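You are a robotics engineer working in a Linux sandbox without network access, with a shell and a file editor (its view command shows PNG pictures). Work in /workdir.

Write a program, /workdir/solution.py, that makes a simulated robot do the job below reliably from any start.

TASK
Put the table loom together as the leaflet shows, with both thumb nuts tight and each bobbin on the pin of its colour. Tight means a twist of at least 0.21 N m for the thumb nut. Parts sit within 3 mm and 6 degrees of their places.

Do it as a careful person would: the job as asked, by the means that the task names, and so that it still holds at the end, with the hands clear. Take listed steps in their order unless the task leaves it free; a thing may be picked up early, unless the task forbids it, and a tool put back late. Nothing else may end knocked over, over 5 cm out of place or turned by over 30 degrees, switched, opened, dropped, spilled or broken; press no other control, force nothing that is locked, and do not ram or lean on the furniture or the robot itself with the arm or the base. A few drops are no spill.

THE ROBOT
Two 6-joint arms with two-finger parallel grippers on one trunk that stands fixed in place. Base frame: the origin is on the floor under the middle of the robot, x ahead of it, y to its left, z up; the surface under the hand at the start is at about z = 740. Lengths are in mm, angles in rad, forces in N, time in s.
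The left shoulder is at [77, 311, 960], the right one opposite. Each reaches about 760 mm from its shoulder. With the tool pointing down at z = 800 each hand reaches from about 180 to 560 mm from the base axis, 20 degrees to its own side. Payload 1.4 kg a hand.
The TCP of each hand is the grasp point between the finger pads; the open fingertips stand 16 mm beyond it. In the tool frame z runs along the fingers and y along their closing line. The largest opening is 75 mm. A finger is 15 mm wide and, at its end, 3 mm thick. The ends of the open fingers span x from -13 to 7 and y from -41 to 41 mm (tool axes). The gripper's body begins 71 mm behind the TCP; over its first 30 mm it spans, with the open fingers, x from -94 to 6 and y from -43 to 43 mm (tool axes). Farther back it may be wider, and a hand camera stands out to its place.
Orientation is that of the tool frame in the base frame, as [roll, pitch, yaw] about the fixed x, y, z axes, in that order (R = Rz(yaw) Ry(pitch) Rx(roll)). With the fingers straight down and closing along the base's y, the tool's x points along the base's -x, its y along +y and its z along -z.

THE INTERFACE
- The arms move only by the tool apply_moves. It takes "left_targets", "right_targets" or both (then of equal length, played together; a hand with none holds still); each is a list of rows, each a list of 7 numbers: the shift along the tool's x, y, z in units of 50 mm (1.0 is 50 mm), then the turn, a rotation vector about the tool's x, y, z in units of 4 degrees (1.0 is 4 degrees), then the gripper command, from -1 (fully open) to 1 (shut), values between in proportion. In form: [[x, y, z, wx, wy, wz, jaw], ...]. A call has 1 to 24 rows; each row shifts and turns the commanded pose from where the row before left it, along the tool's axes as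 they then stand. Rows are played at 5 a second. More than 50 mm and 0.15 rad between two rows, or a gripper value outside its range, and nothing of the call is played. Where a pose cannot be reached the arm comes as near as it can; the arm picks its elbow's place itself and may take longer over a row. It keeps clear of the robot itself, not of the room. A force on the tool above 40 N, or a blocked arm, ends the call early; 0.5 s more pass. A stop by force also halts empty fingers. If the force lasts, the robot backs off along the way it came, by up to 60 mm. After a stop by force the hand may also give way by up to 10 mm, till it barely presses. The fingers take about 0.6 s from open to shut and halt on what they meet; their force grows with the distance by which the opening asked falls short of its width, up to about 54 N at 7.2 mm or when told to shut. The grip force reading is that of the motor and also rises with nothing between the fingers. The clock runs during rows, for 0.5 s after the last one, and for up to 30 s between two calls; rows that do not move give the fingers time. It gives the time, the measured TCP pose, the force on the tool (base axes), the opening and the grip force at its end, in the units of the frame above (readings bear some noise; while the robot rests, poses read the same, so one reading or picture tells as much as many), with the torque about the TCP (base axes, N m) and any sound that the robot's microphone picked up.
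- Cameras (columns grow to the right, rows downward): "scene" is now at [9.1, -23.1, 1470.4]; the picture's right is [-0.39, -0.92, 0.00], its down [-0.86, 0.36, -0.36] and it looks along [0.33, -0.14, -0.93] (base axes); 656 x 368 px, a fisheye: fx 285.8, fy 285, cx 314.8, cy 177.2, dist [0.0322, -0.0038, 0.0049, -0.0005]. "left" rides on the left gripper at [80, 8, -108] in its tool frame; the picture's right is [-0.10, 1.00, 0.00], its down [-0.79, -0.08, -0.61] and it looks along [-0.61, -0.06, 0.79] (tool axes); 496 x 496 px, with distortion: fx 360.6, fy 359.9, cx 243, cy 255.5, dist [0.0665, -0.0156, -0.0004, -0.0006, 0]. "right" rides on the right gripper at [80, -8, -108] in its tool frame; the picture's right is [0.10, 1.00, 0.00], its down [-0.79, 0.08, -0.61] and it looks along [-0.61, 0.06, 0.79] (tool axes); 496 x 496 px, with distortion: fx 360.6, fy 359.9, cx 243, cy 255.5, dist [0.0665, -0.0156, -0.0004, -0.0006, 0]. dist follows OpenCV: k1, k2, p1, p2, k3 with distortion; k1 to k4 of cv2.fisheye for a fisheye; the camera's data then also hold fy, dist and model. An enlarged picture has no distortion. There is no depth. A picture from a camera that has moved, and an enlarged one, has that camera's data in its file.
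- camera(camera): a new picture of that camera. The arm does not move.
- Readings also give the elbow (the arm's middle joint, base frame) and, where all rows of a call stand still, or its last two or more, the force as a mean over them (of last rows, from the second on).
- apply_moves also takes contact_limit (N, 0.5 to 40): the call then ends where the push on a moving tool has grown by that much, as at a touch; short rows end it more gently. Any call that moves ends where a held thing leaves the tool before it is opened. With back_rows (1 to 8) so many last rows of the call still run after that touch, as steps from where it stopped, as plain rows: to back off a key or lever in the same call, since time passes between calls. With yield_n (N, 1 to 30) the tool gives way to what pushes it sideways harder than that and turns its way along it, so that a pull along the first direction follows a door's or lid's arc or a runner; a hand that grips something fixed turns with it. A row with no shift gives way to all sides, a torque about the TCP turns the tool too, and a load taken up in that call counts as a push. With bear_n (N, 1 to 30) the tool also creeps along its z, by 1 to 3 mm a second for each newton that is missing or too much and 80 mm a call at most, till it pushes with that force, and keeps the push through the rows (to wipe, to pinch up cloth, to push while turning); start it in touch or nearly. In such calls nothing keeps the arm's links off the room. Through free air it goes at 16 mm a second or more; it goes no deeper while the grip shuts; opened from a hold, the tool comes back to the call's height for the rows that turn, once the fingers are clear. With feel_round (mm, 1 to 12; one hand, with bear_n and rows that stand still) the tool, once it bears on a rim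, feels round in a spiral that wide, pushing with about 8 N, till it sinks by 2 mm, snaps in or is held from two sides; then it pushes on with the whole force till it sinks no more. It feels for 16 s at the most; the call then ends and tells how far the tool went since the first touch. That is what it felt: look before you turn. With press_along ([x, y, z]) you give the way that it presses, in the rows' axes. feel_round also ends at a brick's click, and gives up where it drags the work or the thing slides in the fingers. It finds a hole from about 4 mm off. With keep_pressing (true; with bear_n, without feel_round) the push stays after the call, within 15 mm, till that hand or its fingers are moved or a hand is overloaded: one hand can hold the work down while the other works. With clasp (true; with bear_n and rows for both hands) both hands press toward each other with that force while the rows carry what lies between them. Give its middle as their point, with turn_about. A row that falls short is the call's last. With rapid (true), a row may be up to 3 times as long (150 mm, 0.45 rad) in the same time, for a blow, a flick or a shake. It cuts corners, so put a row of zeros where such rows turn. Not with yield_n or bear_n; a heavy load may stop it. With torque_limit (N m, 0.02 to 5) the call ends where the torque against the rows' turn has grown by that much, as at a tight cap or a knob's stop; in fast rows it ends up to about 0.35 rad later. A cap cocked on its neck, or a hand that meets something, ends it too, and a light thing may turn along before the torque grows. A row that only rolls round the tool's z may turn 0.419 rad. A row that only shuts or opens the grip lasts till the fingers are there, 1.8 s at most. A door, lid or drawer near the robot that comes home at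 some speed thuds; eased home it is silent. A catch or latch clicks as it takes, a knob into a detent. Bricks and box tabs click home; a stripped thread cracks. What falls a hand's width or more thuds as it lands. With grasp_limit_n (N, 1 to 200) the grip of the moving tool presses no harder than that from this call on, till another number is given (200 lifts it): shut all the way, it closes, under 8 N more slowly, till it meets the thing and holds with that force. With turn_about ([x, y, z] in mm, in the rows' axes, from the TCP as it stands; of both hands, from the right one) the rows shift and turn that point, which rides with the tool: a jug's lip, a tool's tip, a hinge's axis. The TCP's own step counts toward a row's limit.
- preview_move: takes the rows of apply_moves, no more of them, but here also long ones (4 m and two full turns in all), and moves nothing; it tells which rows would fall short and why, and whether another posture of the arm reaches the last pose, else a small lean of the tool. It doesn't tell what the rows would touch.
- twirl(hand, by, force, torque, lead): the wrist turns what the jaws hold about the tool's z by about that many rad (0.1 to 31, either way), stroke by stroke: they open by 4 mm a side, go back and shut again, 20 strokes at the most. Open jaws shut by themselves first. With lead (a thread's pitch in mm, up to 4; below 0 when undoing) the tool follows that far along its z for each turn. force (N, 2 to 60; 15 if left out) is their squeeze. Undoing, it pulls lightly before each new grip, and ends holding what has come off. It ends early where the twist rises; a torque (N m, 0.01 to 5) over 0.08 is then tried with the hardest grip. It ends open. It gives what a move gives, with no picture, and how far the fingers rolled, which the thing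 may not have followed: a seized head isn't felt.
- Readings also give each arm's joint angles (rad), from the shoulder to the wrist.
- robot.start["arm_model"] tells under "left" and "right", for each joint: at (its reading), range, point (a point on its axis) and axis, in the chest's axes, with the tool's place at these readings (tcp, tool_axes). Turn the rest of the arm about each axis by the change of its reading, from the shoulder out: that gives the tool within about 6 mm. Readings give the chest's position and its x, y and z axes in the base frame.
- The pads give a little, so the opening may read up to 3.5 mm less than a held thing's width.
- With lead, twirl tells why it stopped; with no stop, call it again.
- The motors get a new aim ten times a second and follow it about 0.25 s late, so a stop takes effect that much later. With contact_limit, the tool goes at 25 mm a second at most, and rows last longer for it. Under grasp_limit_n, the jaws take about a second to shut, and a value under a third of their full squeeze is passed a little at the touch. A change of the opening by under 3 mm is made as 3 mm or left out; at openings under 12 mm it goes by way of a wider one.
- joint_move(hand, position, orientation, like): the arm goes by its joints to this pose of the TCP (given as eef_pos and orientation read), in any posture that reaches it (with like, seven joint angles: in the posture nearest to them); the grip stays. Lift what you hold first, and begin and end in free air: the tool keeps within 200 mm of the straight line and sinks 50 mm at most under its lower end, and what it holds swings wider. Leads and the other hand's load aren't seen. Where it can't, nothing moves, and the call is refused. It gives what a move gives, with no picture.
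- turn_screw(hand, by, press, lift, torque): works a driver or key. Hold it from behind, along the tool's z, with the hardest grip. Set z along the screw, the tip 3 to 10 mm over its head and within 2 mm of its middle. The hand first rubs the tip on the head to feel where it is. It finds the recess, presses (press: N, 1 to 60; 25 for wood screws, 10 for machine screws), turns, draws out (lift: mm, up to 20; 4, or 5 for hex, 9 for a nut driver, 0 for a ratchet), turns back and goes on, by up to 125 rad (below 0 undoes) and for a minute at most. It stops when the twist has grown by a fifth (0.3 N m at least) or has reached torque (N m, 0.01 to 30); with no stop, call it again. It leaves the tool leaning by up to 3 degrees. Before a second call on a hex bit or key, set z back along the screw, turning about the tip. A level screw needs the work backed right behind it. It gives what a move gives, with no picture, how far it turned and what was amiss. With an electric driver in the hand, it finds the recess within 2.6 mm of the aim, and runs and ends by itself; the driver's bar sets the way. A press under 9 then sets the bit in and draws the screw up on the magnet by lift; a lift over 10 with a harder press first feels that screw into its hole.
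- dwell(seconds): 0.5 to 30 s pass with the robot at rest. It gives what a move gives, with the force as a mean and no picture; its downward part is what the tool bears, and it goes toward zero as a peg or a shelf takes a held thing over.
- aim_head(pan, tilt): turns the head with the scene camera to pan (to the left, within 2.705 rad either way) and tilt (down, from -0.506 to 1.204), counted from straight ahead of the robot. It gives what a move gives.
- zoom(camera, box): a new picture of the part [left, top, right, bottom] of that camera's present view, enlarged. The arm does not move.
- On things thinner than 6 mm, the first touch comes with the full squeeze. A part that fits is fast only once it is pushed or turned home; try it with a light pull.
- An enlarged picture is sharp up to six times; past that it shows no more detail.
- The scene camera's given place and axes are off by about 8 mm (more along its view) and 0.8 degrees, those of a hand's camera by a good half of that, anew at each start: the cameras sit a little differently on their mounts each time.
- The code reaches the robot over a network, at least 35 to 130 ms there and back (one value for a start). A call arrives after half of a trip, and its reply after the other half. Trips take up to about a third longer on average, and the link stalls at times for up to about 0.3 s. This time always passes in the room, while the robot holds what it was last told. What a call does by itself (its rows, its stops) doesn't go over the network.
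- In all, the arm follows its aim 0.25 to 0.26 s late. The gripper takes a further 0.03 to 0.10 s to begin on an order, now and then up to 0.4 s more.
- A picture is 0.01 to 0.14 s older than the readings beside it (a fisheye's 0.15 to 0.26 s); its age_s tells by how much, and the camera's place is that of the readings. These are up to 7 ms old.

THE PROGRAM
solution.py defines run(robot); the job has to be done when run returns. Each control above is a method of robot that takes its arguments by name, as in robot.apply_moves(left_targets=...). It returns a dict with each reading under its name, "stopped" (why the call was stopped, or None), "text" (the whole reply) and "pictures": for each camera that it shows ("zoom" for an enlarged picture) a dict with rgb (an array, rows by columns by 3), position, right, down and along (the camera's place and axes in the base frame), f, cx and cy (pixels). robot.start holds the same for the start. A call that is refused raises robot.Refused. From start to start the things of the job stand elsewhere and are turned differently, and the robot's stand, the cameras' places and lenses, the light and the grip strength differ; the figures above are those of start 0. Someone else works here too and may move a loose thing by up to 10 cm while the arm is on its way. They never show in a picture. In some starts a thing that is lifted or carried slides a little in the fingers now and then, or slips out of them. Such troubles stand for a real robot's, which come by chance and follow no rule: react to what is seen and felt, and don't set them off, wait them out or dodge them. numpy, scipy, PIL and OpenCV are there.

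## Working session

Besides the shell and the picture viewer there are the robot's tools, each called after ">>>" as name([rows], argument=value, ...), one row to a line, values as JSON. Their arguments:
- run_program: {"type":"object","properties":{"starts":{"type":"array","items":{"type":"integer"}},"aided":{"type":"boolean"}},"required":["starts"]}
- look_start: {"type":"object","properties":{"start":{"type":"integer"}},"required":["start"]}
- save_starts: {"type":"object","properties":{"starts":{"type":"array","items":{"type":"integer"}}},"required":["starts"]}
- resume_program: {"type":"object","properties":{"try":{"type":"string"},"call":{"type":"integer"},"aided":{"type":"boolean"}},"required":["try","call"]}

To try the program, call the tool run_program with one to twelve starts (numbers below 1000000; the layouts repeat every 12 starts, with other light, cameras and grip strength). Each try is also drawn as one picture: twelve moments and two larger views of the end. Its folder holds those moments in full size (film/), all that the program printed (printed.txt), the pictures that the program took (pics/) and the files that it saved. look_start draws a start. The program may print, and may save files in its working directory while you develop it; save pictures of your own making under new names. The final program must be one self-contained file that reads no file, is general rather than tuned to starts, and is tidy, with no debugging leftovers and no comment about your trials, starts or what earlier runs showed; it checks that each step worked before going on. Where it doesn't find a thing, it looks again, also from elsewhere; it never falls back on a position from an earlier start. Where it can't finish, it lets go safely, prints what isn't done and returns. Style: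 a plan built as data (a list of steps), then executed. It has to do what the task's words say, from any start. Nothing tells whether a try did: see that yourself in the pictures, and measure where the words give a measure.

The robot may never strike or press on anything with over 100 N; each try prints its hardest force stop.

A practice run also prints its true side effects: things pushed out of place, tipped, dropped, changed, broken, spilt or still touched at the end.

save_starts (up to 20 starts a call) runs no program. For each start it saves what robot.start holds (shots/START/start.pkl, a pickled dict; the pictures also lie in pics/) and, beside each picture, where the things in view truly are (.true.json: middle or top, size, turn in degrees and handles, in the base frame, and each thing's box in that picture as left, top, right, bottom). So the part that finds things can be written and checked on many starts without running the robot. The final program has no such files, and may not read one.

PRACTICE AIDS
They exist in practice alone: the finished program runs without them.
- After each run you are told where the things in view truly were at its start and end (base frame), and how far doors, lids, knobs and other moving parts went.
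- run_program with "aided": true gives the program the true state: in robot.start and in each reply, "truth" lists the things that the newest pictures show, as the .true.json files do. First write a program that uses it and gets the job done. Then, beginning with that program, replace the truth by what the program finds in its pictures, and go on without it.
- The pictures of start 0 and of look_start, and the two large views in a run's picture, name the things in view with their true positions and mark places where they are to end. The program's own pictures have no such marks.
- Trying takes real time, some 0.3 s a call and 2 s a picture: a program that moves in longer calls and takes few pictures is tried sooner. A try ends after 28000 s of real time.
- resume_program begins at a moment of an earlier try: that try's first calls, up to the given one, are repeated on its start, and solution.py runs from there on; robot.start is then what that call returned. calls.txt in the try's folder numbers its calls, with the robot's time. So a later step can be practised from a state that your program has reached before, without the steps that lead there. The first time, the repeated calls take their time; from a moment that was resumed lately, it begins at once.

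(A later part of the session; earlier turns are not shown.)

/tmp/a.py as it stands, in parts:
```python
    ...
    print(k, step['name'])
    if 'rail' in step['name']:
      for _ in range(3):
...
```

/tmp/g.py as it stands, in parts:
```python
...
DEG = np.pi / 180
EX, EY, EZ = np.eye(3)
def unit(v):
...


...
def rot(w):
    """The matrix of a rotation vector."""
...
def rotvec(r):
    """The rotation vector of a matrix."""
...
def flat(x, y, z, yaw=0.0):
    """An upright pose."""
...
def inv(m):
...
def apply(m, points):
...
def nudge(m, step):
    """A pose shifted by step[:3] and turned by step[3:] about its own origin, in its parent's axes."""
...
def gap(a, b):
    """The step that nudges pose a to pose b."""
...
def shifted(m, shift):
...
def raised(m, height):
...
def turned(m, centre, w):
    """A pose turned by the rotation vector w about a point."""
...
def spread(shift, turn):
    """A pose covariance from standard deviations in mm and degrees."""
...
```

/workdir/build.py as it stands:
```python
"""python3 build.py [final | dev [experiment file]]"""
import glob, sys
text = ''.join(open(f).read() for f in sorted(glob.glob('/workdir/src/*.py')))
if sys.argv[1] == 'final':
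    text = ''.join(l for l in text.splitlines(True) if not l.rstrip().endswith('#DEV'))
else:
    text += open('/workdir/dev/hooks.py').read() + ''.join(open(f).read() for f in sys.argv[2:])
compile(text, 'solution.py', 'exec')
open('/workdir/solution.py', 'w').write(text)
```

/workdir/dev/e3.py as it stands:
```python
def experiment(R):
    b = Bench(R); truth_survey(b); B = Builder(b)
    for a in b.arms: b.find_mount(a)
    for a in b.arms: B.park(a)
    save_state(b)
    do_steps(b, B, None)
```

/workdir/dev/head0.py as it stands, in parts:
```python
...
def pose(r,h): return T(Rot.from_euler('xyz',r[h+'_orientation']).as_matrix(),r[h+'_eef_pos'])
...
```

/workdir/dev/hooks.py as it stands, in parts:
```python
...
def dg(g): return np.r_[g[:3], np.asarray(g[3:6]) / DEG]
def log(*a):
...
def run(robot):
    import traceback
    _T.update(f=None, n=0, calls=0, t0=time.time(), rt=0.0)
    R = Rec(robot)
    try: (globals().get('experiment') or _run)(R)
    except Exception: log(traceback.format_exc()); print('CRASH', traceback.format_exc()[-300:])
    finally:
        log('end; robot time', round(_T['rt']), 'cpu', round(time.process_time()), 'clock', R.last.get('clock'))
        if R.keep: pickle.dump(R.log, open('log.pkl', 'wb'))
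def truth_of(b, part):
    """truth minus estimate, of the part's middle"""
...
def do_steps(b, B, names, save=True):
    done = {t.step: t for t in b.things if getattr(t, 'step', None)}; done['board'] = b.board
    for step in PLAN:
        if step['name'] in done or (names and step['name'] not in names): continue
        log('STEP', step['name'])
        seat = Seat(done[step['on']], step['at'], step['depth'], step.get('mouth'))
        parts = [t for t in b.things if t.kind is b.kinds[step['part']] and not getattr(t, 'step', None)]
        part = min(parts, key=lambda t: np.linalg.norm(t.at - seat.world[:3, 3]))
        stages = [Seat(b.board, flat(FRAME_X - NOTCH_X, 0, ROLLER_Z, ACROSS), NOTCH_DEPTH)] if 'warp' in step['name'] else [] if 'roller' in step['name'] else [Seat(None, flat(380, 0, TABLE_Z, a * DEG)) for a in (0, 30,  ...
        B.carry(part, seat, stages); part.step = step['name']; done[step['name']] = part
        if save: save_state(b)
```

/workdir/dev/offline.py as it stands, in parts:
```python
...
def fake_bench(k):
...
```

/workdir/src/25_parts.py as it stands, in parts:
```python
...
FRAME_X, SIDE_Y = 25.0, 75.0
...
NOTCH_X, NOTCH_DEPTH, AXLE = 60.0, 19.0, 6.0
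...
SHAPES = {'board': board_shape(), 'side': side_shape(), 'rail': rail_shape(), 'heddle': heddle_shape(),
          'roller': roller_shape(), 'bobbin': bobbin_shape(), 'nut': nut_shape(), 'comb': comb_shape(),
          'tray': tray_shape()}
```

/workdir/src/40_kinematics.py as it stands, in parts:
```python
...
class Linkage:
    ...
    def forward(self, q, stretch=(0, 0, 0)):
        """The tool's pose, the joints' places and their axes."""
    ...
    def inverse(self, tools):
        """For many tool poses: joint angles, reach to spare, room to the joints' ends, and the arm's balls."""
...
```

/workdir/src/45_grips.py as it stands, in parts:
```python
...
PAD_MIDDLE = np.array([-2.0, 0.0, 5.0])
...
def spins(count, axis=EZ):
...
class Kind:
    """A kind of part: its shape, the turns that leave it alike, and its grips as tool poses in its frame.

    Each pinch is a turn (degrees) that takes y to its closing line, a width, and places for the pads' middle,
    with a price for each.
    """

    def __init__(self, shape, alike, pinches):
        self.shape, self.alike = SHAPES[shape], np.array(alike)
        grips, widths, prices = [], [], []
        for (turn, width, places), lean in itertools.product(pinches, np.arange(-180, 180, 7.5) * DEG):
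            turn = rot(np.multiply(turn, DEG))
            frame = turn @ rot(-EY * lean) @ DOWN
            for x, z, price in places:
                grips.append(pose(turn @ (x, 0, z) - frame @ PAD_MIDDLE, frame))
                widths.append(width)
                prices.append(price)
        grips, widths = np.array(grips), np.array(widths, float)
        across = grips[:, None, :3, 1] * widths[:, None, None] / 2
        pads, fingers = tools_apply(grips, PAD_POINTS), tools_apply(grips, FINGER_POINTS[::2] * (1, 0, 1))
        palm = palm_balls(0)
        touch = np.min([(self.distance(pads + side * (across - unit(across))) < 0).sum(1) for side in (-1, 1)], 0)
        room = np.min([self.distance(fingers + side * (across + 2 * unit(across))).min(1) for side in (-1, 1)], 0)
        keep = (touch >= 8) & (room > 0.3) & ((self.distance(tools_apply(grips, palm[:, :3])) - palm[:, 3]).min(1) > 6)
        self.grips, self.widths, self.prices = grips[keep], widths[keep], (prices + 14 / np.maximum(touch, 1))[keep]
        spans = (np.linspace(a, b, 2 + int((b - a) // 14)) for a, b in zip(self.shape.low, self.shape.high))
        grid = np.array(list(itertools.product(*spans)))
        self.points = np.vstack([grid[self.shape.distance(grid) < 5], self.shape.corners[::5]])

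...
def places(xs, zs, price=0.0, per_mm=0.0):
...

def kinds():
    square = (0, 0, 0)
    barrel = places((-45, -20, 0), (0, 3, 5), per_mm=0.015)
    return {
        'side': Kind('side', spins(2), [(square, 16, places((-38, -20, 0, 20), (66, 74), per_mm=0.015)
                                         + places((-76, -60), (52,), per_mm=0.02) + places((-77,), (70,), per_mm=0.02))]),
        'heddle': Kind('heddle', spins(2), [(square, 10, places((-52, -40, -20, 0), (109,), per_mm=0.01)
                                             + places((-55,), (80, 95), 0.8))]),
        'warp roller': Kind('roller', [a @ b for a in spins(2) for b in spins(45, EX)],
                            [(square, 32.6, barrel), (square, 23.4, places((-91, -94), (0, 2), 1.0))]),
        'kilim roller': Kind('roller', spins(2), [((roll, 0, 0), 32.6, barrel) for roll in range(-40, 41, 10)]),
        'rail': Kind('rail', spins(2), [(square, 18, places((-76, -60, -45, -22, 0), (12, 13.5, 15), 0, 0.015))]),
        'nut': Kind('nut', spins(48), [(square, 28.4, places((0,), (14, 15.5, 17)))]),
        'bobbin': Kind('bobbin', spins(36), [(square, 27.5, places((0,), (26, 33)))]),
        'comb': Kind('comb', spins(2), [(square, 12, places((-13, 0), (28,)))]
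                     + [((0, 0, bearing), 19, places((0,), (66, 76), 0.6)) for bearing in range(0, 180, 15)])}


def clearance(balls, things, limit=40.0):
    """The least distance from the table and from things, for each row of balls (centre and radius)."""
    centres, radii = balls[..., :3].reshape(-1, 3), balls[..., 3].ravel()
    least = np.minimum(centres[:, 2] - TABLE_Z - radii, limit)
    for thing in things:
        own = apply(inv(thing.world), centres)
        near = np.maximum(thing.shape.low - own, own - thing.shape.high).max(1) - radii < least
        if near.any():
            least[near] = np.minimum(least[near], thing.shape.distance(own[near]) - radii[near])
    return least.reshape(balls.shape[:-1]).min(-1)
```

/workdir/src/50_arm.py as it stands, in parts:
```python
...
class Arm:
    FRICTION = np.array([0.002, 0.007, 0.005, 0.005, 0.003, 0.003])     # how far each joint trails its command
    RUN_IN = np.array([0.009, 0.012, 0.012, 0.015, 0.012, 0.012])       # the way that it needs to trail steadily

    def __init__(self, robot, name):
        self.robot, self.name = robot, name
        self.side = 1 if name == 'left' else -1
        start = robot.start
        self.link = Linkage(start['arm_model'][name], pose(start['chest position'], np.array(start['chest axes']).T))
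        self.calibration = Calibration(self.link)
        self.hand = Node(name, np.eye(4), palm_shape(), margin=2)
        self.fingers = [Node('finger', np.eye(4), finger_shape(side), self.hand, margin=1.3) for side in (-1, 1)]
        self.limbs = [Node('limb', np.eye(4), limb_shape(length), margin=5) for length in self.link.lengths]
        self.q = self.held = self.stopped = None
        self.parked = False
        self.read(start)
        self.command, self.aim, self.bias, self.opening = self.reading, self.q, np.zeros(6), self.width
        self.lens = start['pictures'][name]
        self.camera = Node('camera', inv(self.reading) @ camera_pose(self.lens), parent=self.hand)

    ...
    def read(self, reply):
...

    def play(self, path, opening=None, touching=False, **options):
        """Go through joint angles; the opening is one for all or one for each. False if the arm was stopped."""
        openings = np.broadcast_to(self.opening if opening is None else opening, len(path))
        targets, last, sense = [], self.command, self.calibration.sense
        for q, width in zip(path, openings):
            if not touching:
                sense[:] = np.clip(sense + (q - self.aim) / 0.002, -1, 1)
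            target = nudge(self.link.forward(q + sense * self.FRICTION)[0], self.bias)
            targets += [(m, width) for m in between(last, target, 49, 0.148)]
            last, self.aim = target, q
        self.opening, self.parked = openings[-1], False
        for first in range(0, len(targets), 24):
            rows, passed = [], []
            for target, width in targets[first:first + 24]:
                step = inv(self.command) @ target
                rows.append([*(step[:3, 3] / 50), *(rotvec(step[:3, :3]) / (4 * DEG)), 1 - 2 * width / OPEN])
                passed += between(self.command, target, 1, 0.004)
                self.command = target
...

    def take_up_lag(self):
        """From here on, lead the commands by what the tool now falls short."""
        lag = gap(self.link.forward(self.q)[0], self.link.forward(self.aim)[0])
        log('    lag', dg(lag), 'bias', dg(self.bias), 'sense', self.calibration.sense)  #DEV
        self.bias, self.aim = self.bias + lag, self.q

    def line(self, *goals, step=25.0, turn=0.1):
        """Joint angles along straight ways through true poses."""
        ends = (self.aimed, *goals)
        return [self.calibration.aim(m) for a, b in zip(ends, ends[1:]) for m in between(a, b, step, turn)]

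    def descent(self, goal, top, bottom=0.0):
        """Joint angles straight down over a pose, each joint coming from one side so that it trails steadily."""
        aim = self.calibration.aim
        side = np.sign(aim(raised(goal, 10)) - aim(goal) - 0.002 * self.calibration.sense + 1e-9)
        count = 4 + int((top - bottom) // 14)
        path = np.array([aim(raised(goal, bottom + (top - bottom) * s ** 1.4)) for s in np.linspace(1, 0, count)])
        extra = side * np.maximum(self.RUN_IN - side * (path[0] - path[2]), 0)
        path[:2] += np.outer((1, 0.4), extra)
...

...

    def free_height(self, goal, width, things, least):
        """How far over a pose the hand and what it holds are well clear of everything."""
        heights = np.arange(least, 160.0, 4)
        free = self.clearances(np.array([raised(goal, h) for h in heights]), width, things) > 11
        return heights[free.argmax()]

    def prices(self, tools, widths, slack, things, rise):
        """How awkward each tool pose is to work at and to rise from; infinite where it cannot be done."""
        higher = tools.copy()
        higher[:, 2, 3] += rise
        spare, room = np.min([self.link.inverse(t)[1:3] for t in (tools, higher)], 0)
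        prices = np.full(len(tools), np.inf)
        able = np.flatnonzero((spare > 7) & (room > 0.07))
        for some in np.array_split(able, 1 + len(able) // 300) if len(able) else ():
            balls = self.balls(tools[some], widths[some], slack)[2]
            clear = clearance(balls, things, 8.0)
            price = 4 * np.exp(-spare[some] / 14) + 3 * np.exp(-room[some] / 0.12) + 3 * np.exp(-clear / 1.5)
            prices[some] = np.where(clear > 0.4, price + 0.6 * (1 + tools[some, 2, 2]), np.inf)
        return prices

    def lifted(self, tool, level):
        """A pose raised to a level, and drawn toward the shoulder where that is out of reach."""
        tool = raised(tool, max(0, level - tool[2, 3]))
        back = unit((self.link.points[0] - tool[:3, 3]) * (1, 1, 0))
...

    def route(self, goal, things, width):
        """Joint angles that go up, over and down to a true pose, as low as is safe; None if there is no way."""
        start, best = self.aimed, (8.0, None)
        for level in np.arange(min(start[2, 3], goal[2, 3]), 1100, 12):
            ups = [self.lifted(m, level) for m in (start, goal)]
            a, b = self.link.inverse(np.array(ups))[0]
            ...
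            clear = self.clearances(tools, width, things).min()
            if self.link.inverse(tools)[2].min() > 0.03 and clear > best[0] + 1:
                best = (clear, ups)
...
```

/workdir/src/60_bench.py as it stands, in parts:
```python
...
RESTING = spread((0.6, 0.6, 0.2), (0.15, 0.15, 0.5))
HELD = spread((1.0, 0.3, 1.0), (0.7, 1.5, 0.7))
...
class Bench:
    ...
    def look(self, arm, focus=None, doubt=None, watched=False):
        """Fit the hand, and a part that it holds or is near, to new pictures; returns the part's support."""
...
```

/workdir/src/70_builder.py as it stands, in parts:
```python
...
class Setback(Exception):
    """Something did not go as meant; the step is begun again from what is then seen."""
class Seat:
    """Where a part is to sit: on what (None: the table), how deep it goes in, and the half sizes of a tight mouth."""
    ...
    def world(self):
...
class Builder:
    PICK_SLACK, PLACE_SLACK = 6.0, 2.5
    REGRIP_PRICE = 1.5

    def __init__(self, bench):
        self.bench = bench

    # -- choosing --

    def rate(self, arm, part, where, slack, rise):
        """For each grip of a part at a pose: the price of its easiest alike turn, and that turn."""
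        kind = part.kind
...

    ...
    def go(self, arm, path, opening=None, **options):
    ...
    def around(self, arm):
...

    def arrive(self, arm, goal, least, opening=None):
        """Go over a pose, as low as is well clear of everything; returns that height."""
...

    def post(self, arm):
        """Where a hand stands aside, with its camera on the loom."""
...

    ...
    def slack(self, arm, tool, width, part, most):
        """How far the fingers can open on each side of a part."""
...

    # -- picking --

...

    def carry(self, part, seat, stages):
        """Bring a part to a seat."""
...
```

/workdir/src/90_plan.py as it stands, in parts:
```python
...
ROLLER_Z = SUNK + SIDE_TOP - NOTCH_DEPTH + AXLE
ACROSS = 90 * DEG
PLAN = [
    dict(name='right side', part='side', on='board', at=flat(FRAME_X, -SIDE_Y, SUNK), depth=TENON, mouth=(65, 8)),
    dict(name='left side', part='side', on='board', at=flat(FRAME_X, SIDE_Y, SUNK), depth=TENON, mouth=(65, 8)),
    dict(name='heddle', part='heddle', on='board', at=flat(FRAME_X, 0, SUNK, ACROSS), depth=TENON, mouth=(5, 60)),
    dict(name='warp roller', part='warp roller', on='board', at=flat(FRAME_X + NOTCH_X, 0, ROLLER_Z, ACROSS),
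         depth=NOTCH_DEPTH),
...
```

```bash
cd /workdir; python3 - <<'E'
def sub(p,*pairs):
    s=open(p).read()
    for a,b in pairs:
        assert s.count(a)==1,(p,a,s.count(a))
        s=s.replace(a,b)
    open(p,'w').write(s)
open('dev/sub.py','w').write('''def sub(p,*pairs):
    p=p if p.startswith('/') else '/workdir/'+p
    s=open(p).read()
    for a,b in pairs:
        assert s.count(a)==1,(p,a,s.count(a))
        s=s.replace(a,b)
    open(p,'w').write(s)
def between(p,a,b,new):
    """replace from the start of a up to (not including) b"""
    p=p if p.startswith('/') else '/workdir/'+p
    s=open(p).read(); assert s.count(a)==1,(a,s.count(a)); i=s.index(a); j=len(s) if b is None else s.index(b,i+len(a))
    open(p,'w').write(s[:i]+new+s[j:])
''')
exec(open('dev/sub.py').read())
sub('src/45_grips.py',
 ('''    """A kind of part: its shape, the turns that leave it alike, and its grips as tool poses in its frame.
''','''    """A kind of part: its shape and weight, the turns that leave it alike, and its grips as tool poses in its frame.
'''),
 ('''    def __init__(self, shape, alike, pinches):
        self.shape, self.alike = SHAPES[shape], np.array(alike)''','''    def __init__(self, shape, weight, alike, pinches):
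        self.shape, self.weight, self.alike = SHAPES[shape], weight, np.array(alike)'''))
between('src/45_grips.py','def kinds():','def clearance(','''def kinds():
    square = (0, 0, 0)
    barrel = places((-45, -20, 0), (0, 3, 5), per_mm=0.015)
    plank = (places((-38, -20, 0, 20), (66, 74), per_mm=0.015) + places((-76, -60), (52,), per_mm=0.02)
             + places((-77,), (70,), per_mm=0.02))
    return {
        'side': Kind('side', 1.45, spins(2), [(square, 16, plank)]),
        'heddle': Kind('heddle', 0.55, spins(2), [(square, 10, places((-52, -40, -20, 0), (109,), per_mm=0.01)
                                                   + places((-55,), (80, 95), 0.8))]),
        'warp roller': Kind('roller', 0.7, [a @ b for a in spins(2) for b in spins(45, EX)],
                            [(square, 32.6, barrel), (square, 23.4, places((-91, -94), (0, 2.5, 5), 1.0))]),
        'kilim roller': Kind('roller', 0.7, spins(2), [((roll, 0, 0), 32.6, barrel) for roll in range(-40, 41, 10)]),
        'rail': Kind('rail', 0.22, spins(2),
                     [(square, 18, places((-76, -60, -45, -22, 0), (12, 13.5, 15), per_mm=0.015))]),
        'nut': Kind('nut', 0.1, spins(48), [(square, 28.4, places((0,), (14, 15.5, 17)))]),
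        'bobbin': Kind('bobbin', 0.15, spins(36), [(square, 27.5, places((0,), (26, 33)))]),
        'comb': Kind('comb', 0.15, spins(2), [(square, 12, places((-13, 0), (28,)))]
                     + [((0, 0, bearing), 19, places((0,), (66, 76), 0.6)) for bearing in range(0, 180, 15)])}


def way_out(tools):
    """The steepest way by which open fingers slip off what is between them."""
    closing = tools[..., :3, 1]
    return unit(EZ - closing[..., 2:] * closing)


''')
sub('src/50_arm.py',
 ('''    FRICTION = np.array([0.002, 0.007, 0.005, 0.005, 0.003, 0.003])     # how far each joint trails its command
''','''    STIFFNESS = np.array([80, 80, 80, 10, 10, 10]) * 1000.0             # N mm for each rad that a joint gives
    FRICTION = np.array([0.002, 0.007, 0.005, 0.005, 0.003, 0.003])     # how far each joint trails its command
'''),
 ('''        self.command, self.aim, self.bias, self.opening = self.reading, self.q, np.zeros(6), self.width
''','''        self.command, self.aim, self.opening = self.reading, self.q, self.width
        self.bias, self.trail = np.zeros(6), np.zeros(6)
'''))
between('src/50_arm.py','    def play(self','        self.opening, self.parked = openings[-1]','''    def give(self, q, push):
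        """How far the joints give under the held part's weight and a push (force, and torque about the TCP)."""
        tool, points, axes = self.link.forward(q)
        torques = np.cross(axes, tool[:3, 3] - points) @ push[:3] + axes @ push[3:]
        if self.held:
            centre = apply(tool @ self.held.local, self.held.shape.middle)
            torques += np.cross(axes, centre - points)[:, 2] * self.held.kind.weight
        return torques / self.STIFFNESS

    def play(self, path, opening=None, pushes=None, **options):
        """Go through joint angles, with one opening for all or one for each. False if the arm was stopped."""
        openings = np.broadcast_to(self.opening if opening is None else opening, len(path))
        efforts = np.broadcast_to(0.0 if pushes is None else pushes, (len(path), 6))
        targets, last = [], self.command
        for q, width, push in zip(path, openings, efforts):
            for sense in (self.trail, self.calibration.sense) if pushes is None else ():
                sense[:] = np.clip(sense + (q - self.aim) / 0.002, -1, 1)
            target = nudge(self.link.forward(q + self.trail * self.FRICTION + self.give(q, push))[0], self.bias)
            targets += [(m, width) for m in between(last, target, 49, 0.148)]
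            last, self.aim = target, q
''')
between('src/50_arm.py','    def take_up_lag(self','    def line(self','''    def take_up_lag(self):
        """From here on, lead the commands by what the tool now falls short. False if that is too much for free air."""
        lag = gap(self.link.forward(self.q)[0], self.link.forward(self.aim)[0])
        log('    lag', dg(lag), 'bias', dg(self.bias), 'trail', self.trail)  #DEV
        free = np.linalg.norm(self.bias[:3] + lag[:3]) < 14
        self.bias, self.aim = self.bias + free * lag, self.q
        return free

    def relax(self, openings):
        """Stay where the arm is without pushing, while the fingers go through some openings."""
        self.trail[:] = 0
        return self.play([self.q] * len(openings), openings, np.zeros(6))

''')
sub('src/50_arm.py',
 ('''    def descent(self, goal, top, bottom=0.0):
        """Joint angles straight down over a pose, each joint coming from one side so that it trails steadily."""
        aim = self.calibration.aim
        side = np.sign(aim(raised(goal, 10)) - aim(goal) - 0.002 * self.calibration.sense + 1e-9)
        count = 4 + int((top - bottom) // 14)
        path = np.array([aim(raised(goal, bottom + (top - bottom) * s ** 1.4)) for s in np.linspace(1, 0, count)])
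''','''    def descent(self, goal, up, top, bottom=0.0):
        """Joint angles straight down to a pose, each joint coming from one side so that it trails steadily."""
        aim = self.calibration.aim
        side = np.sign(aim(shifted(goal, 10 * up)) - aim(goal) - 0.002 * self.trail + 1e-9)
        shares = np.linspace(1, 0, 4 + int((top - bottom) // 14)) ** 1.4
        path = np.array([aim(shifted(goal, up * (bottom + (top - bottom) * share))) for share in shares])
'''),
 ('''    def free_height(self, goal, width, things, least):''','''    def free_height(self, goal, up, width, things, least):'''),
 ('np.array([raised(goal, h) for h in heights])','np.array([shifted(goal, h * up) for h in heights])'),
 ('''            if self.link.inverse(tools)[2].min() > 0.03 and clear > best[0] + 1:''','''            if self.link.inverse(tools)[2].min() > room and clear > best[0] + 1:'''),
 ('''        start, best = self.aimed, (8.0, None)
''','''        start, best = self.aimed, (8.0, None)
        room = min(0.03, self.link.inverse(start[None])[2][0] - 0.03)
'''))
between('src/50_arm.py','    def prices(self','    def lifted(self','''    def prices(self, tools, widths, slack, things, rise):
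        """How awkward each tool pose is to work at and to rise from; infinite where it cannot be done."""
        higher, leaving = tools.copy(), tools.copy()
        higher[:, 2, 3] += rise
        leaving[:, :3, 3] += 16 * way_out(tools)
        spare, room = np.min([self.link.inverse(t)[1:3] for t in (tools, higher)], 0)
        clear = np.where((spare > 7) & (room > 0.07) & (np.abs(tools[:, 2, 1]) < 0.8) & (tools[:, 2, 2] < 0.2), 8.0, 0)
        for poses in (tools, leaving):
            able = np.flatnonzero(clear > 0.4)
            for some in np.array_split(able, 1 + len(able) // 300) if len(able) else ():
                balls = self.balls(poses[some], widths[some], slack)[2]
                clear[some] = np.minimum(clear[some], clearance(balls, things, 8.0))
        price = sum(most * np.exp(-np.maximum(margin, 0) / scale)
                    for most, margin, scale in ((4, spare, 14), (3, room, 0.12), (3, clear, 1.5)))
        return np.where(clear > 0.4, price + 0.6 * (1 + tools[:, 2, 2]), np.inf)

''')
between('src/70_builder.py','    def arrive(self','    def post(self','''    def descend(self, arm, goal, up, top, bottom=0.0):
        self.go(arm, arm.descent(goal, up, top, bottom))
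        if not arm.take_up_lag():
            raise Setback('something is in the way')

    def arrive(self, arm, goal, up, least, opening=None):
        """Go over a pose, as low as is well clear of everything; returns that height."""
        width = opening or arm.width
        height = arm.free_height(goal, up, width, self.around(arm), least)
        self.go(arm, self.way(arm, shifted(goal, up * (height + 18)), width), opening)
        self.descend(arm, goal, up, height + 18, height)
        return height

''')
between('src/70_builder.py','    # -- picking --','    def carry(self','''    def sight(self, arm, part, doubt=None, watched=False):
        """Measure a part's pose, allowing for more if it is not as thought."""
        for each in (doubt, spread(4, 4), spread(9, 9)):
            before = part.local
            if self.bench.look(arm, part, each, watched) > 0.55:
                return
            part.anchor = part.local = before
        raise Setback(f'the {part.name} is not seen')

    # -- picking --

    def pick(self, arm, part, grip):
        held, width = part.kind.grips[grip], part.kind.widths[grip]
        opening = width + 2 * max(self.PICK_SLACK, self.slack(arm, part.world @ held, width, part, 9))
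        up = way_out(part.world @ held)
        height = self.arrive(arm, part.world @ held, up, 20, opening)
        self.sight(arm, part, spread((2, 2, 0.3), (0.2, 0.2, 2)))
        for _ in range(3):
            self.descend(arm, part.world @ held, up, height)
            self.sight(arm, part)
            off = inv(held) @ inv(part.world) @ arm.hand.local
            log('  at grip, off', dg(gap(part.world @ held, arm.hand.local)))  #DEV
            if np.abs(off[:3, 3]).max() < 2.2:
                break
            height = 16
        self.go(arm, [arm.aim] * 3, 0.0)
        log('  width', arm.width, 'of', width)  #DEV
        if abs(arm.width - width + 1) > 3.5:
            raise Setback('the grip missed')
        part.parent, arm.held = arm.hand, part
        part.anchor = part.local = inv(held @ pose(off[:3, 3] * (1, 0, 1), rot(rotvec(off[:3, :3]) * EY)))
        part.cov = HELD
        self.go(arm, arm.line(raised(arm.aimed, 24), step=8))
        self.sight(arm, part)

    # -- placing --

    def dipping(self, arm, seat):
        """Poses, forces and their points by which a part enters a tight mouth.

        It comes down tilted, so that one corner dips in, and is drawn against the mouth's end and then its side.
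        """
        half, axes = np.array(seat.mouth, float), self.bench.board.world[:3, :3]
        way = np.sign((arm.link.points[0] - seat.world[:3, 3]) @ axes)[:2]
        order, steps = np.argsort(-half), []
        for row in self.DIP:
            shift, share, drag = (np.array(pair)[order] * way for pair in (row[0:2], row[3:5], row[6:8]))
            tilt, low = share * np.clip(0.9 / half, 3 * DEG, 9 * DEG), axes @ np.r_[share * half, 0]
            leaning = turned(seat.world, seat.world[:3, 3] + low, axes @ (-tilt[1], tilt[0], row[5] * DEG))
            part = shifted(leaning, axes @ np.r_[shift, seat.depth + row[2]])
            steps.append((part, axes @ np.r_[drag, -row[8]], part[:3, 3] + low))
        return steps

    def lowering(self, seat):
        """Poses, forces and their points by which a part goes into a seat that leads it."""
        heights = np.r_[np.linspace(seat.depth + 5, 0, 2 + int(seat.depth // 4)), 0, 0]
        return [(raised(seat.world, h), -EZ * (h == 0), seat.world[:3, 3]) for h in heights]

    def rocking(self, seat, height):
        """Poses, forces and their points by which a part that is partly in is worked home."""
        steps = []
        for i, a in enumerate(np.arange(12) * np.pi / 3):
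            out = np.array([np.cos(a), np.sin(a), 0]) * (i < 10)
            part = raised(nudge(seat.world, np.r_[out, np.cross(out, EZ) * DEG]), height * max(0, 1 - i / 8))
            steps.append((part, 1.2 * out - 3 * EZ, part[:3, 3]))
        return steps

    def press(self, arm, seat, steps):
        """Lead the held part through some steps in touch; returns how high it then is over its seat."""
        tools = [part @ inv(arm.held.local) for part, _, _ in steps]
        pushes = [np.r_[force, np.cross(point - tool[:3, 3], force)] for tool, (_, force, point) in zip(tools, steps)]
        self.go(arm, [arm.calibration.aim(tool) for tool in tools], pushes=pushes)
        log('  pressed, off', dg(gap(seat.world, arm.held.world)), 'F', arm.force)  #DEV
        return gap(seat.world, arm.held.world)[2]

    def place(self, arm, seat):
        part = arm.held

        def steps():
            return self.dipping(arm, seat) if seat.mouth else self.lowering(seat)

        def hover():
            return steps()[0][0] @ inv(part.local)

        height = self.arrive(arm, hover(), EZ, 14)
        self.sight(arm, part, spread(2, 3), watched=True)
        for attempt in range(8):
            self.descend(arm, hover(), EZ, height)
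            self.sight(arm, part, watched=True)
            off = gap(steps()[0][0], part.world)
            log('  over seat, off', dg(off), truth_of(self.bench, part))  #DEV
            height = 18
            if np.abs(off[:2]).max() > 1.2 + 0.2 * attempt or np.abs(off[3:]).max() > DEG:
                continue
            left = self.press(arm, seat, steps()[1:])
            if left > 2 and (left < seat.depth - 3 or not seat.mouth):
                left = self.press(arm, seat, self.rocking(seat, left))
            if left < 2.5:
                return self.release(arm, seat)
            self.go(arm, arm.line(raised(hover(), height), step=8))
        raise Setback(f'the {part.name} does not go in')

    def release(self, arm, seat):
        """Let a part go where it sits, and rise from it."""
        part, here = arm.held, arm.hand.local
        opening = arm.width + 2 * self.slack(arm, here, arm.width, part, 8)
        arm.held, part.parent = None, seat.base
        part.anchor = part.local = seat.local
        part.cov = RESTING
        arm.relax([0, 0, opening, opening, opening])
        height = arm.free_height(here, way_out(here), opening, self.around(arm), 24)
        self.go(arm, arm.line(shifted(here, way_out(here) * (height + 6)), step=10))
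        self.sight(arm, part, spread(2, 2), watched=True)
        log('  released, off', dg(gap(seat.world, part.world)), truth_of(self.bench, part))  #DEV

''')
sub('src/70_builder.py',('''    REGRIP_PRICE = 1.5
''','''    REGRIP_PRICE = 1.5
    # Into a tight mouth: shift along, across and up; share of the tilt along and across; yaw; force along, across, down.
    DIP = [(-2, -2, 5, 1, 1, 0, 0, 0, 0), (-2, -2, 1.5, 1, 1, 0, 0, 0, 0), (-2, -2, -1.5, 1, 1, 0, 0, 0, 0.3),
           (-2, -2, -2, 1, 1, 0, 0, 0, 1.2), (0.5, -2, -2, 1, 1, 0, 1.2, 0, 1.2), (2.5, -2, -2, 1, 1, 0, 2.5, 0, 1.2),
           (2.5, -2, -2, 0.6, 1, 0, 2.5, 0, 1.2), (2, -2, -2, 0, 1, 0, 2.5, 0, 1.2), (2, 0.5, -2, 0, 1, 0, 2, 1.2, 1.2),
           (2, 2.5, -2, 0, 1, 0.7, 2, 2.5, 1.2), (2, 2.5, -3, 0, 0.8, -0.7, 2, 2.5, 1.5),
           (1.5, 2, -4, 0, 0.45, 0.5, 1.5, 2, 2), (1, 1, -6, 0, 0.1, -0.5, 1, 1.2, 2), (0, 0, -10, 0, 0, 0, 0, 0, 2.5),
           (0, 0, -14, 0, 0, 0, 0, 0, 3), (0, 0, -14, 0, 0, 0, 0, 0, 3)]
'''))
E
sed -i "s/    if 'rail' in step\['name'\]:/    if 1:/" /tmp/a.py; python3 /tmp/a.py 0 3 4 | cut -c1-200
```

```text
0 right side
  direct 2.7
  leg 2.7 left pick [517. 245. 810.] lean 68 az 0 tiltY 0 spare 279 room 0.48 put [ 567. -145.  814.] lean 68 az 0 tiltY 0 spare 20 room 0.75 grip [-43.4   0.   66.1]
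   t 0.1
0 left side
  direct 0.8
  leg 0.8 left pick [555. 295. 819.] lean 52 az 0 tiltY 0 spare 203 room 0.98 put [605.   5. 823.] lean 52 az 0 tiltY 0 spare 58 room 1.07 grip [-5.2  0.  75.5]
   t 0.1
0 heddle
  direct 2.7
  leg 2.7 left pick [535.  95. 851.] lean 82 az 0 tiltY 0 spare 231 room 0.32 put [610. -45. 856.] lean 82 az -90 tiltY 0 spare 24 room 0.32 grip [-25.2   0.  107.7]
   t 0.1
0 warp roller
  direct inf
  leg 7.7 right pick [ 644. -325.  769.] lean 24 az -1 tiltY -24 spare 48 room 0.54 put [545. -72. 827.] lean 32 az -0 tiltY -32 spare 83 room 1.02 grip [-2.  0. 10.]
   t 10.1
  direct 3.8
  leg 3.8 right pick [546.  22. 822.] lean 52 az -0 tiltY -52 spare 75 room 0.93 put [ 667. -162.  823.] lean 36 az -0 tiltY 36 spare 58 room 0.34 grip [-92.   0.  -5.]
   t 4.8
0 kilim roller
  direct 1.6
  leg 1.6 right pick [ 583. -326.  769.] lean 25 az 66 tiltY -10 spare 48 room 0.40 put [548. -74. 828.] lean 25 az 67 tiltY -10 spare 46 room 0.73 grip [-3.8  1.5  8.7]
   t 0.9
0 right rail
  direct 5.6
  leg 5.6 right pick [479. 145. 761.] lean 45 az 0 tiltY 0 spare 19 room 0.75 put [ 529. -145.  849.] lean 45 az 0 tiltY 0 spare 162 room 1.19 grip [-80.9   0.   17.1]
   t 2.9
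0 left rail
  direct 3.8
  leg 3.8 left pick [533. 195. 761.] lean 45 az 0 tiltY 0 spare 187 room 1.05 put [583.   5. 849.] lean 45 az 0 tiltY 0 spare 47 room 1.07 grip [-26.9   0.   17.1]
   t 0.2
3 right side
  direct 1.0
  leg 1.0 left pick [555. 345. 818.] lean 60 az 0 tiltY 0 spare 224 room 0.87 put [605. -45. 823.] lean 60 az 0 tiltY 0 spare 49 room 0.96 grip [-5.3  0.  74.8]
   t 0.3
3 left side
  direct 0.6
  leg 0.6 left pick [555. 395. 812.] lean 45 az 0 tiltY 0 spare 164 room 1.17 put [605. 105. 816.] lean 45 az 0 tiltY 0 spare 84 room 1.19 grip [-4.9  0.  68.1]
   t 0.2
3 heddle
  direct 3.4
  leg 3.4 left pick [535. 195. 851.] lean 82 az 0 tiltY 0 spare 274 room 0.17 put [610.  55. 856.] lean 82 az -90 tiltY 0 spare 36 room 0.17 grip [-25.2   0.  107.7]
   t 0.1
3 warp roller
  direct inf
  leg 8.4 right pick [ 650. -233.  769.] lean 24 az 0 tiltY 24 spare 43 room 0.45 put [543.  28. 826.] lean 48 az -0 tiltY -48 spare 63 room 0.97 grip [-2.  0. 10.]
   t 9.4
  direct 4.2
  leg 4.2 left pick [546. -62. 822.] lean 52 az -0 tiltY 52 spare 44 room 0.90 put [667. 122. 823.] lean 36 az -0 tiltY -36 spare 48 room 0.28 grip [-92.   0.  -5.]
   t 4.9
3 kilim roller
  direct 1.8
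  leg 1.8 right pick [ 590. -240.  767.] lean 46 az 80 tiltY -10 spare 40 room 0.41 put [549.  25. 826.] lean 46 az 80 tiltY -10 spare 49 room 0.93 grip [-4.9  1.2  7. ]
   t 0.7
3 right rail
  direct 4.5
  leg 4.5 left pick [479. 245. 761.] lean 45 az 0 tiltY 0 spare 251 room 0.75 put [529. -45. 849.] lean 45 az 0 tiltY 0 spare 55 room 1.04 grip [-80.9   0.   17.1]
   t 0.2
3 left rail
  direct 3.5
  leg 3.5 left pick [533. 295. 761.] lean 45 az 0 tiltY 0 spare 202 room 0.98 put [583. 105. 849.] lean 45 az 0 tiltY 0 spare 97 room 1.24 grip [-26.9   0.   17.1]
   t 0.2
4 right side
  direct 3.4
  leg 3.4 right pick [478. 195. 814.] lean 68 az 0 tiltY 0 spare 24 room 0.60 put [ 528. -195.  818.] lean 68 az 0 tiltY 0 spare 257 room 0.59 grip [-82.4   0.   70.1]
   t 0.2
4 left side
  direct 1.2
  leg 1.2 left pick [535. 245. 810.] lean 60 az 0 tiltY 0 spare 243 room 0.79 put [585. -45. 815.] lean 60 az 0 tiltY 0 spare 65 room 0.94 grip [-25.3   0.   66.8]
   t 0.1
4 heddle
  direct 3.5
  leg 3.5 left pick [515.  45. 851.] lean 82 az 0 tiltY 0 spare 217 room 0.38 put [610. -75. 856.] lean 82 az -90 tiltY 0 spare 15 room 0.36 grip [-45.2   0.  107.7]
   t 0.3
4 warp roller
  direct inf
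  leg 7.6 right pick [ 646. -383.  769.] lean 24 az -0 tiltY -24 spare 46 room 0.42 put [ 546. -122.  828.] lean 24 az -0 tiltY -24 spare 80 room 0.94 grip [-2.  0. 10.]
   t 9.0
  direct 3.6
  leg 3.6 right pick [ 549. -212.  824.] lean 12 az -0 tiltY 12 spare 84 room 0.39 put [ 667. -212.  823.] lean 36 az -0 tiltY 36 spare 65 room 0.42 grip [-92.   0.  -5.]
   t 4.9
4 kilim roller
  direct 3.2
  leg 3.2 right pick [ 584. -334.  769.] lean 20 az 0 tiltY 20 spare 87 room 0.64 put [547. -73. 828.] lean 20 az -0 tiltY 20 spare 82 room 0.11 grip [-47.   -3.4   9.4]
   t 1.0
4 right rail
  direct 4.1
  leg 4.1 right pick [510.  95. 761.] lean 45 az 0 tiltY 0 spare 41 room 0.90 put [ 560. -195.  849.] lean 45 az 0 tiltY 0 spare 150 room 1.25 grip [-49.9   0.   17.1]
   t 0.3
4 left rail
  direct 4.5
  leg 4.5 left pick [479. 145. 761.] lean 45 az 0 tiltY 0 spare 219 room 0.90 put [529. -45. 849.] lean 45 az 0 tiltY 0 spare 55 room 1.04 grip [-80.9   0.   17.1]
   t 0.4
```

```bash
cd /workdir; cat > /tmp/b.py <<'E'
exec(open('/workdir/dev/offline.py').read())
np.set_printoptions(precision=1,linewidth=250)
for kk in (0,3,4):
  b=fake_bench(kk); B=Builder(b)
  done={'board':b.board}
  for step in PLAN:
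    seat = Seat(done[step['on']], step['at'], step['depth'], step.get('mouth'))
    parts = [t for t in b.things if t.kind is b.kinds[step['part']] and not getattr(t, 'step', None)]
    part = min(parts, key=lambda t: np.linalg.norm(t.at - seat.world[:3, 3]))
    if 'warp' in step['name']:
        k=part.kind; print(kk,step['name'],len(k.grips),part.at)
        for arm in b.arms:
            p1,t1=B.rate(arm,part,part.world,3,35); p2,t2=B.rate(arm,part,seat.world,2.5,44)
            lean=np.degrees(np.arctan2(k.grips[:,0,2],-k.grips[:,2,2])); pad=(k.grips@np.r_[PAD_MIDDLE,1])[:,:3]
            print(arm.name)
            for z in (0,2.5,5):
              for x in (-91,-94):
                m=(abs(pad[:,0]-x)<.1)&(abs(pad[:,2]-z)<.1)&(np.isfinite(p1)|np.isfinite(p2))&(abs(lean)<=90)
                print(x,z,' '.join(f'{l:.0f}:{a:.1f}/{c:.1f}'.replace('inf','-') for l,a,c in zip(lean[m],p1[m],p2[m])))
        break
    part.parent=seat.base; part.local=seat.local; part.step=1; done[step['name']]=part
E
python3 /tmp/b.py
```

```text
0 warp roller 437 [ 648.  -323.   759.9]
left
-91 0 
-94 0 45:-/2.2 90:-/5.7
-91 2.5 
-94 2.5 45:-/2.2 90:-/5.4
-91 5 
-94 5 45:-/2.2 90:-/5.2
right
-91 0 -7:3.6/- 0:3.7/-
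-94 0 -15:4.1/- -7:3.6/- 45:-/2.2
-91 2.5 -15:1.6/- -7:1.4/- 0:1.2/- 7:2.0/-
-94 2.5 -15:1.6/- -7:1.4/- 0:1.2/- 7:2.0/- 45:-/2.2
-91 5 -15:0.6/- -7:0.5/- 0:0.6/- 7:0.8/- 15:1.3/- 23:2.1/- 30:3.8/-
-94 5 -15:0.6/- -7:0.6/- 0:0.6/- 7:0.8/- 15:1.3/- 23:2.2/- 30:4.0/- 45:-/2.2
3 warp roller 437 [ 654.  -235.   759.9]
left
-91 0 
-94 0 45:-/2.2
-91 2.5 
-94 2.5 45:-/2.1
-91 5 
-94 5 45:-/2.1
right
-91 0 
-94 0 45:-/2.2 90:-/5.7
-91 2.5 -15:1.8/- -7:1.5/- 0:1.2/- 7:1.8/-
-94 2.5 -15:1.8/- -7:1.5/- 0:1.2/- 7:1.8/- 45:-/2.2 90:-/5.5
-91 5 -15:0.8/- -7:0.6/- 0:0.5/- 7:0.7/- 15:0.9/- 23:1.3/- 30:1.8/- 38:2.6/-
-94 5 -15:0.8/- -7:0.6/- 0:0.5/- 7:0.7/- 15:0.9/- 23:1.3/- 30:1.8/- 38:2.7/- 45:-/2.2 90:-/5.3
4 warp roller 437 [ 650.  -381.   759.9]
left
-91 0 
-94 0 45:-/2.3
-91 2.5 
-94 2.5 45:-/2.3
-91 5 
-94 5 45:-/2.3
right
-91 0 
-94 0 45:-/2.2
-91 2.5 -15:1.8/- -7:1.4/- 0:1.8/- 7:3.1/-
-94 2.5 -15:1.8/- -7:1.4/- 0:1.9/- 7:3.2/- 45:-/2.2
-91 5 -15:0.8/- -7:0.6/- 0:0.8/- 7:1.7/- 15:2.6/- 23:4.2/-
-94 5 -15:0.8/- -7:0.6/- 0:0.8/- 7:1.7/- 15:2.7/- 23:4.3/- 45:-/2.2
```

```bash
cd /workdir; python3 - <<'E'
exec(open('dev/sub.py').read())
sub('src/45_grips.py',('np.arange(-180, 180, 7.5) * DEG','np.arange(-90, 91, 7.5) * DEG'),
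 ("places((-91, -94), (0, 2.5, 5), 1.0)","places((-94, -91, 91, 94), (0, 2.5, 5), 1.0)"),
 ("barrel = places((-45, -20, 0), (0, 3, 5), per_mm=0.015)","barrel = places((-45, -20, 0, 20), (0, 4), per_mm=0.015)"))
E
sed -i 's/for x in (-91,-94)/for x in (-94,91,94)/' /tmp/b.py; python3 /tmp/b.py | grep -v "^[-0-9. ]*$"; python3 /tmp/a.py 0 3 4 10 | grep -A7 "warp" | cut -c1-200
```

```text
0 warp roller 308 [ 648.  -323.   759.9]
left
-94 0 45:-/2.2 90:-/5.7
94 0 -90:-/5.5 -7:-/2.0 0:-/2.5
-94 2.5 45:-/2.2 90:-/5.4
94 2.5 -90:-/5.9 -7:-/2.0 0:-/2.4
-94 5 45:-/2.2 90:-/5.2
94 5 -7:-/2.0 0:-/2.4
right
-94 0 -15:4.1/- -7:3.6/- 45:-/2.2
94 0 -7:-/1.5 0:-/0.8
-94 2.5 -15:1.6/- -7:1.4/- 0:1.2/- 7:2.0/- 45:-/2.2
91 2.5 -7:2.7/- 0:1.6/- 7:1.9/- 15:2.9/- 23:2.9/- 30:3.2/- 38:3.4/-
94 2.5 -7:2.9/1.5 0:1.6/0.8 7:2.0/- 15:3.4/- 23:2.9/- 30:3.2/- 38:3.3/-
-94 5 -15:0.6/- -7:0.6/- 0:0.6/- 7:0.8/- 15:1.3/- 23:2.2/- 30:4.0/- 45:-/2.2
91 5 -23:2.8/- -15:1.5/- -7:1.0/- 0:0.7/- 7:0.8/- 15:0.8/- 23:1.0/- 30:1.2/- 38:1.4/-
94 5 -23:2.8/- -15:1.5/- -7:1.0/1.5 0:0.8/0.8 7:0.8/- 15:0.8/- 23:1.0/- 30:1.2/- 38:1.4/-
3 warp roller 308 [ 654.  -235.   759.9]
left
-94 0 45:-/2.2
94 0 -7:-/1.6 0:-/1.0
-94 2.5 45:-/2.1
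94 2.5 -7:-/1.6 0:-/1.0
-94 5 45:-/2.1
94 5 -7:-/1.6 0:-/1.0
right
-94 0 45:-/2.2 90:-/5.7
94 0 -90:-/5.6 -7:-/1.7 0:-/1.5
-94 2.5 -15:1.8/- -7:1.5/- 0:1.2/- 7:1.8/- 45:-/2.2 90:-/5.5
91 2.5 -23:3.8/- -15:2.4/- -7:1.7/- 0:1.2/- 7:1.8/-
94 2.5 -90:-/5.8 -15:2.4/- -7:1.7/1.7 0:1.2/1.5 7:1.8/-
-94 5 -15:0.8/- -7:0.6/- 0:0.5/- 7:0.7/- 15:0.9/- 23:1.3/- 30:1.8/- 38:2.7/- 45:-/2.2 90:-/5.3
91 5 -30:1.9/- -23:1.3/- -15:1.1/- -7:0.8/- 0:0.6/- 7:0.6/- 15:0.8/- 23:1.1/- 30:1.4/- 38:1.5/-
94 5 -90:-/6.0 -30:2.6/- -23:1.3/- -15:1.1/- -7:0.8/1.7 0:0.6/1.5 7:0.6/- 15:0.8/- 23:1.1/- 30:1.4/- 38:1.5/-
4 warp roller 308 [ 650.  -381.   759.9]
left
-94 0 45:-/2.3
94 0 -7:-/2.6
-94 2.5 45:-/2.3
94 2.5 -7:-/2.6
-94 5 45:-/2.3
94 5 -7:-/2.5
right
-94 0 45:-/2.2
94 0 -7:-/1.4 0:-/0.7
-94 2.5 -15:1.8/- -7:1.4/- 0:1.9/- 7:3.2/- 45:-/2.2
91 2.5 7:3.3/- 15:2.8/- 23:3.4/- 38:4.0/-
94 2.5 -7:-/1.4 0:-/0.7 7:3.5/- 15:2.8/- 23:3.4/- 38:4.0/-
-94 5 -15:0.8/- -7:0.6/- 0:0.8/- 7:1.7/- 15:2.7/- 23:4.3/- 45:-/2.2
91 5 -15:3.2/- -7:2.3/- 0:1.1/- 7:1.3/- 15:0.8/- 23:1.1/- 30:1.4/- 38:1.4/-
94 5 -15:3.3/- -7:2.3/1.4 0:1.2/0.7 7:1.3/- 15:0.8/- 23:1.1/- 30:1.4/- 38:1.4/-
0 warp roller
  direct 4.2
  leg 4.2 right pick [ 642. -415.  769.] lean 24 az -1 tiltY 24 spare 27 room 0.75 put [ 664. -162.  827.] lean 40 az -0 tiltY 40 spare 75 room 0.34 grip [92.  0. 10.]
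   t 1.3
0 kilim roller
  direct 1.7
  leg 1.7 right pick [ 584. -326.  768.] lean 25 az 66 tiltY -10 spare 48 room 0.40 put [549. -74. 827.] lean 25 az 67 tiltY -10 spare 46 room 0.73 grip [-3.8  1.4  7.7]
   t 0.7
--
3 warp roller
  direct 4.4
  leg 4.4 right pick [ 650. -327.  769.] lean 24 az 0 tiltY 24 spare 38 room 0.61 put [664. -62. 827.] lean 40 az -0 tiltY 40 spare 46 room 0.20 grip [92.  0. 10.]
   t 1.0
3 kilim roller
  direct 2.0
  leg 2.0 right pick [ 590. -240.  766.] lean 46 az 80 tiltY -10 spare 40 room 0.41 put [549.  25. 825.] lean 46 az 80 tiltY -10 spare 49 room 0.93 grip [-4.9  1.1  6. ]
   t 0.6
--
4 warp roller
  direct 5.2
  leg 5.2 right pick [ 645. -473.  768.] lean 32 az 0 tiltY 32 spare 31 room 0.84 put [ 664. -212.  827.] lean 40 az -0 tiltY 40 spare 82 room 0.42 grip [92.  0. 10.]
   t 4.9
4 kilim roller
  direct 2.0
  leg 2.0 right pick [ 586. -364.  768.] lean 18 az 57 tiltY -10 spare 44 room 0.36 put [ 549. -103.  827.] lean 18 az 57 tiltY -10 spare 44 room 0.66 grip [16.8  1.4  8.2]
   t 0.7
--
10 warp roller
  direct 4.9
  leg 4.9 right pick [ 659. -384.  769.] lean 24 az -1 tiltY 24 spare 19 room 0.69 put [ 664. -112.  827.] lean 40 az -0 tiltY 40 spare 63 room 0.27 grip [92.  0. 10.]
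   t 1.0
10 kilim roller
  direct 2.3
  leg 2.3 right pick [ 601. -295.  767.] lean 31 az 72 tiltY -10 spare 32 room 0.42 put [549. -24. 826.] lean 31 az 73 tiltY -10 spare 40 room 0.80 grip [-4.2  1.3  7.2]
   t 0.6
```

```bash
cd /workdir; python3 - <<'E'
exec(open('dev/sub.py').read())
sub('dev/hooks.py',("""[Seat(b.board, flat(FRAME_X - NOTCH_X, 0, ROLLER_Z, ACROSS), NOTCH_DEPTH)] if 'warp' in step['name'] else [] if 'roller' in step['name'] else""","[] if 'roller' in step['name'] else"),
("print('CRASH', traceback.format_exc()[-300:])","print('CRASH', traceback.format_exc().split(chr(10))[-2][:150])"))
E
python3 build.py dev dev/e3.py
```

```text
(no output)
```

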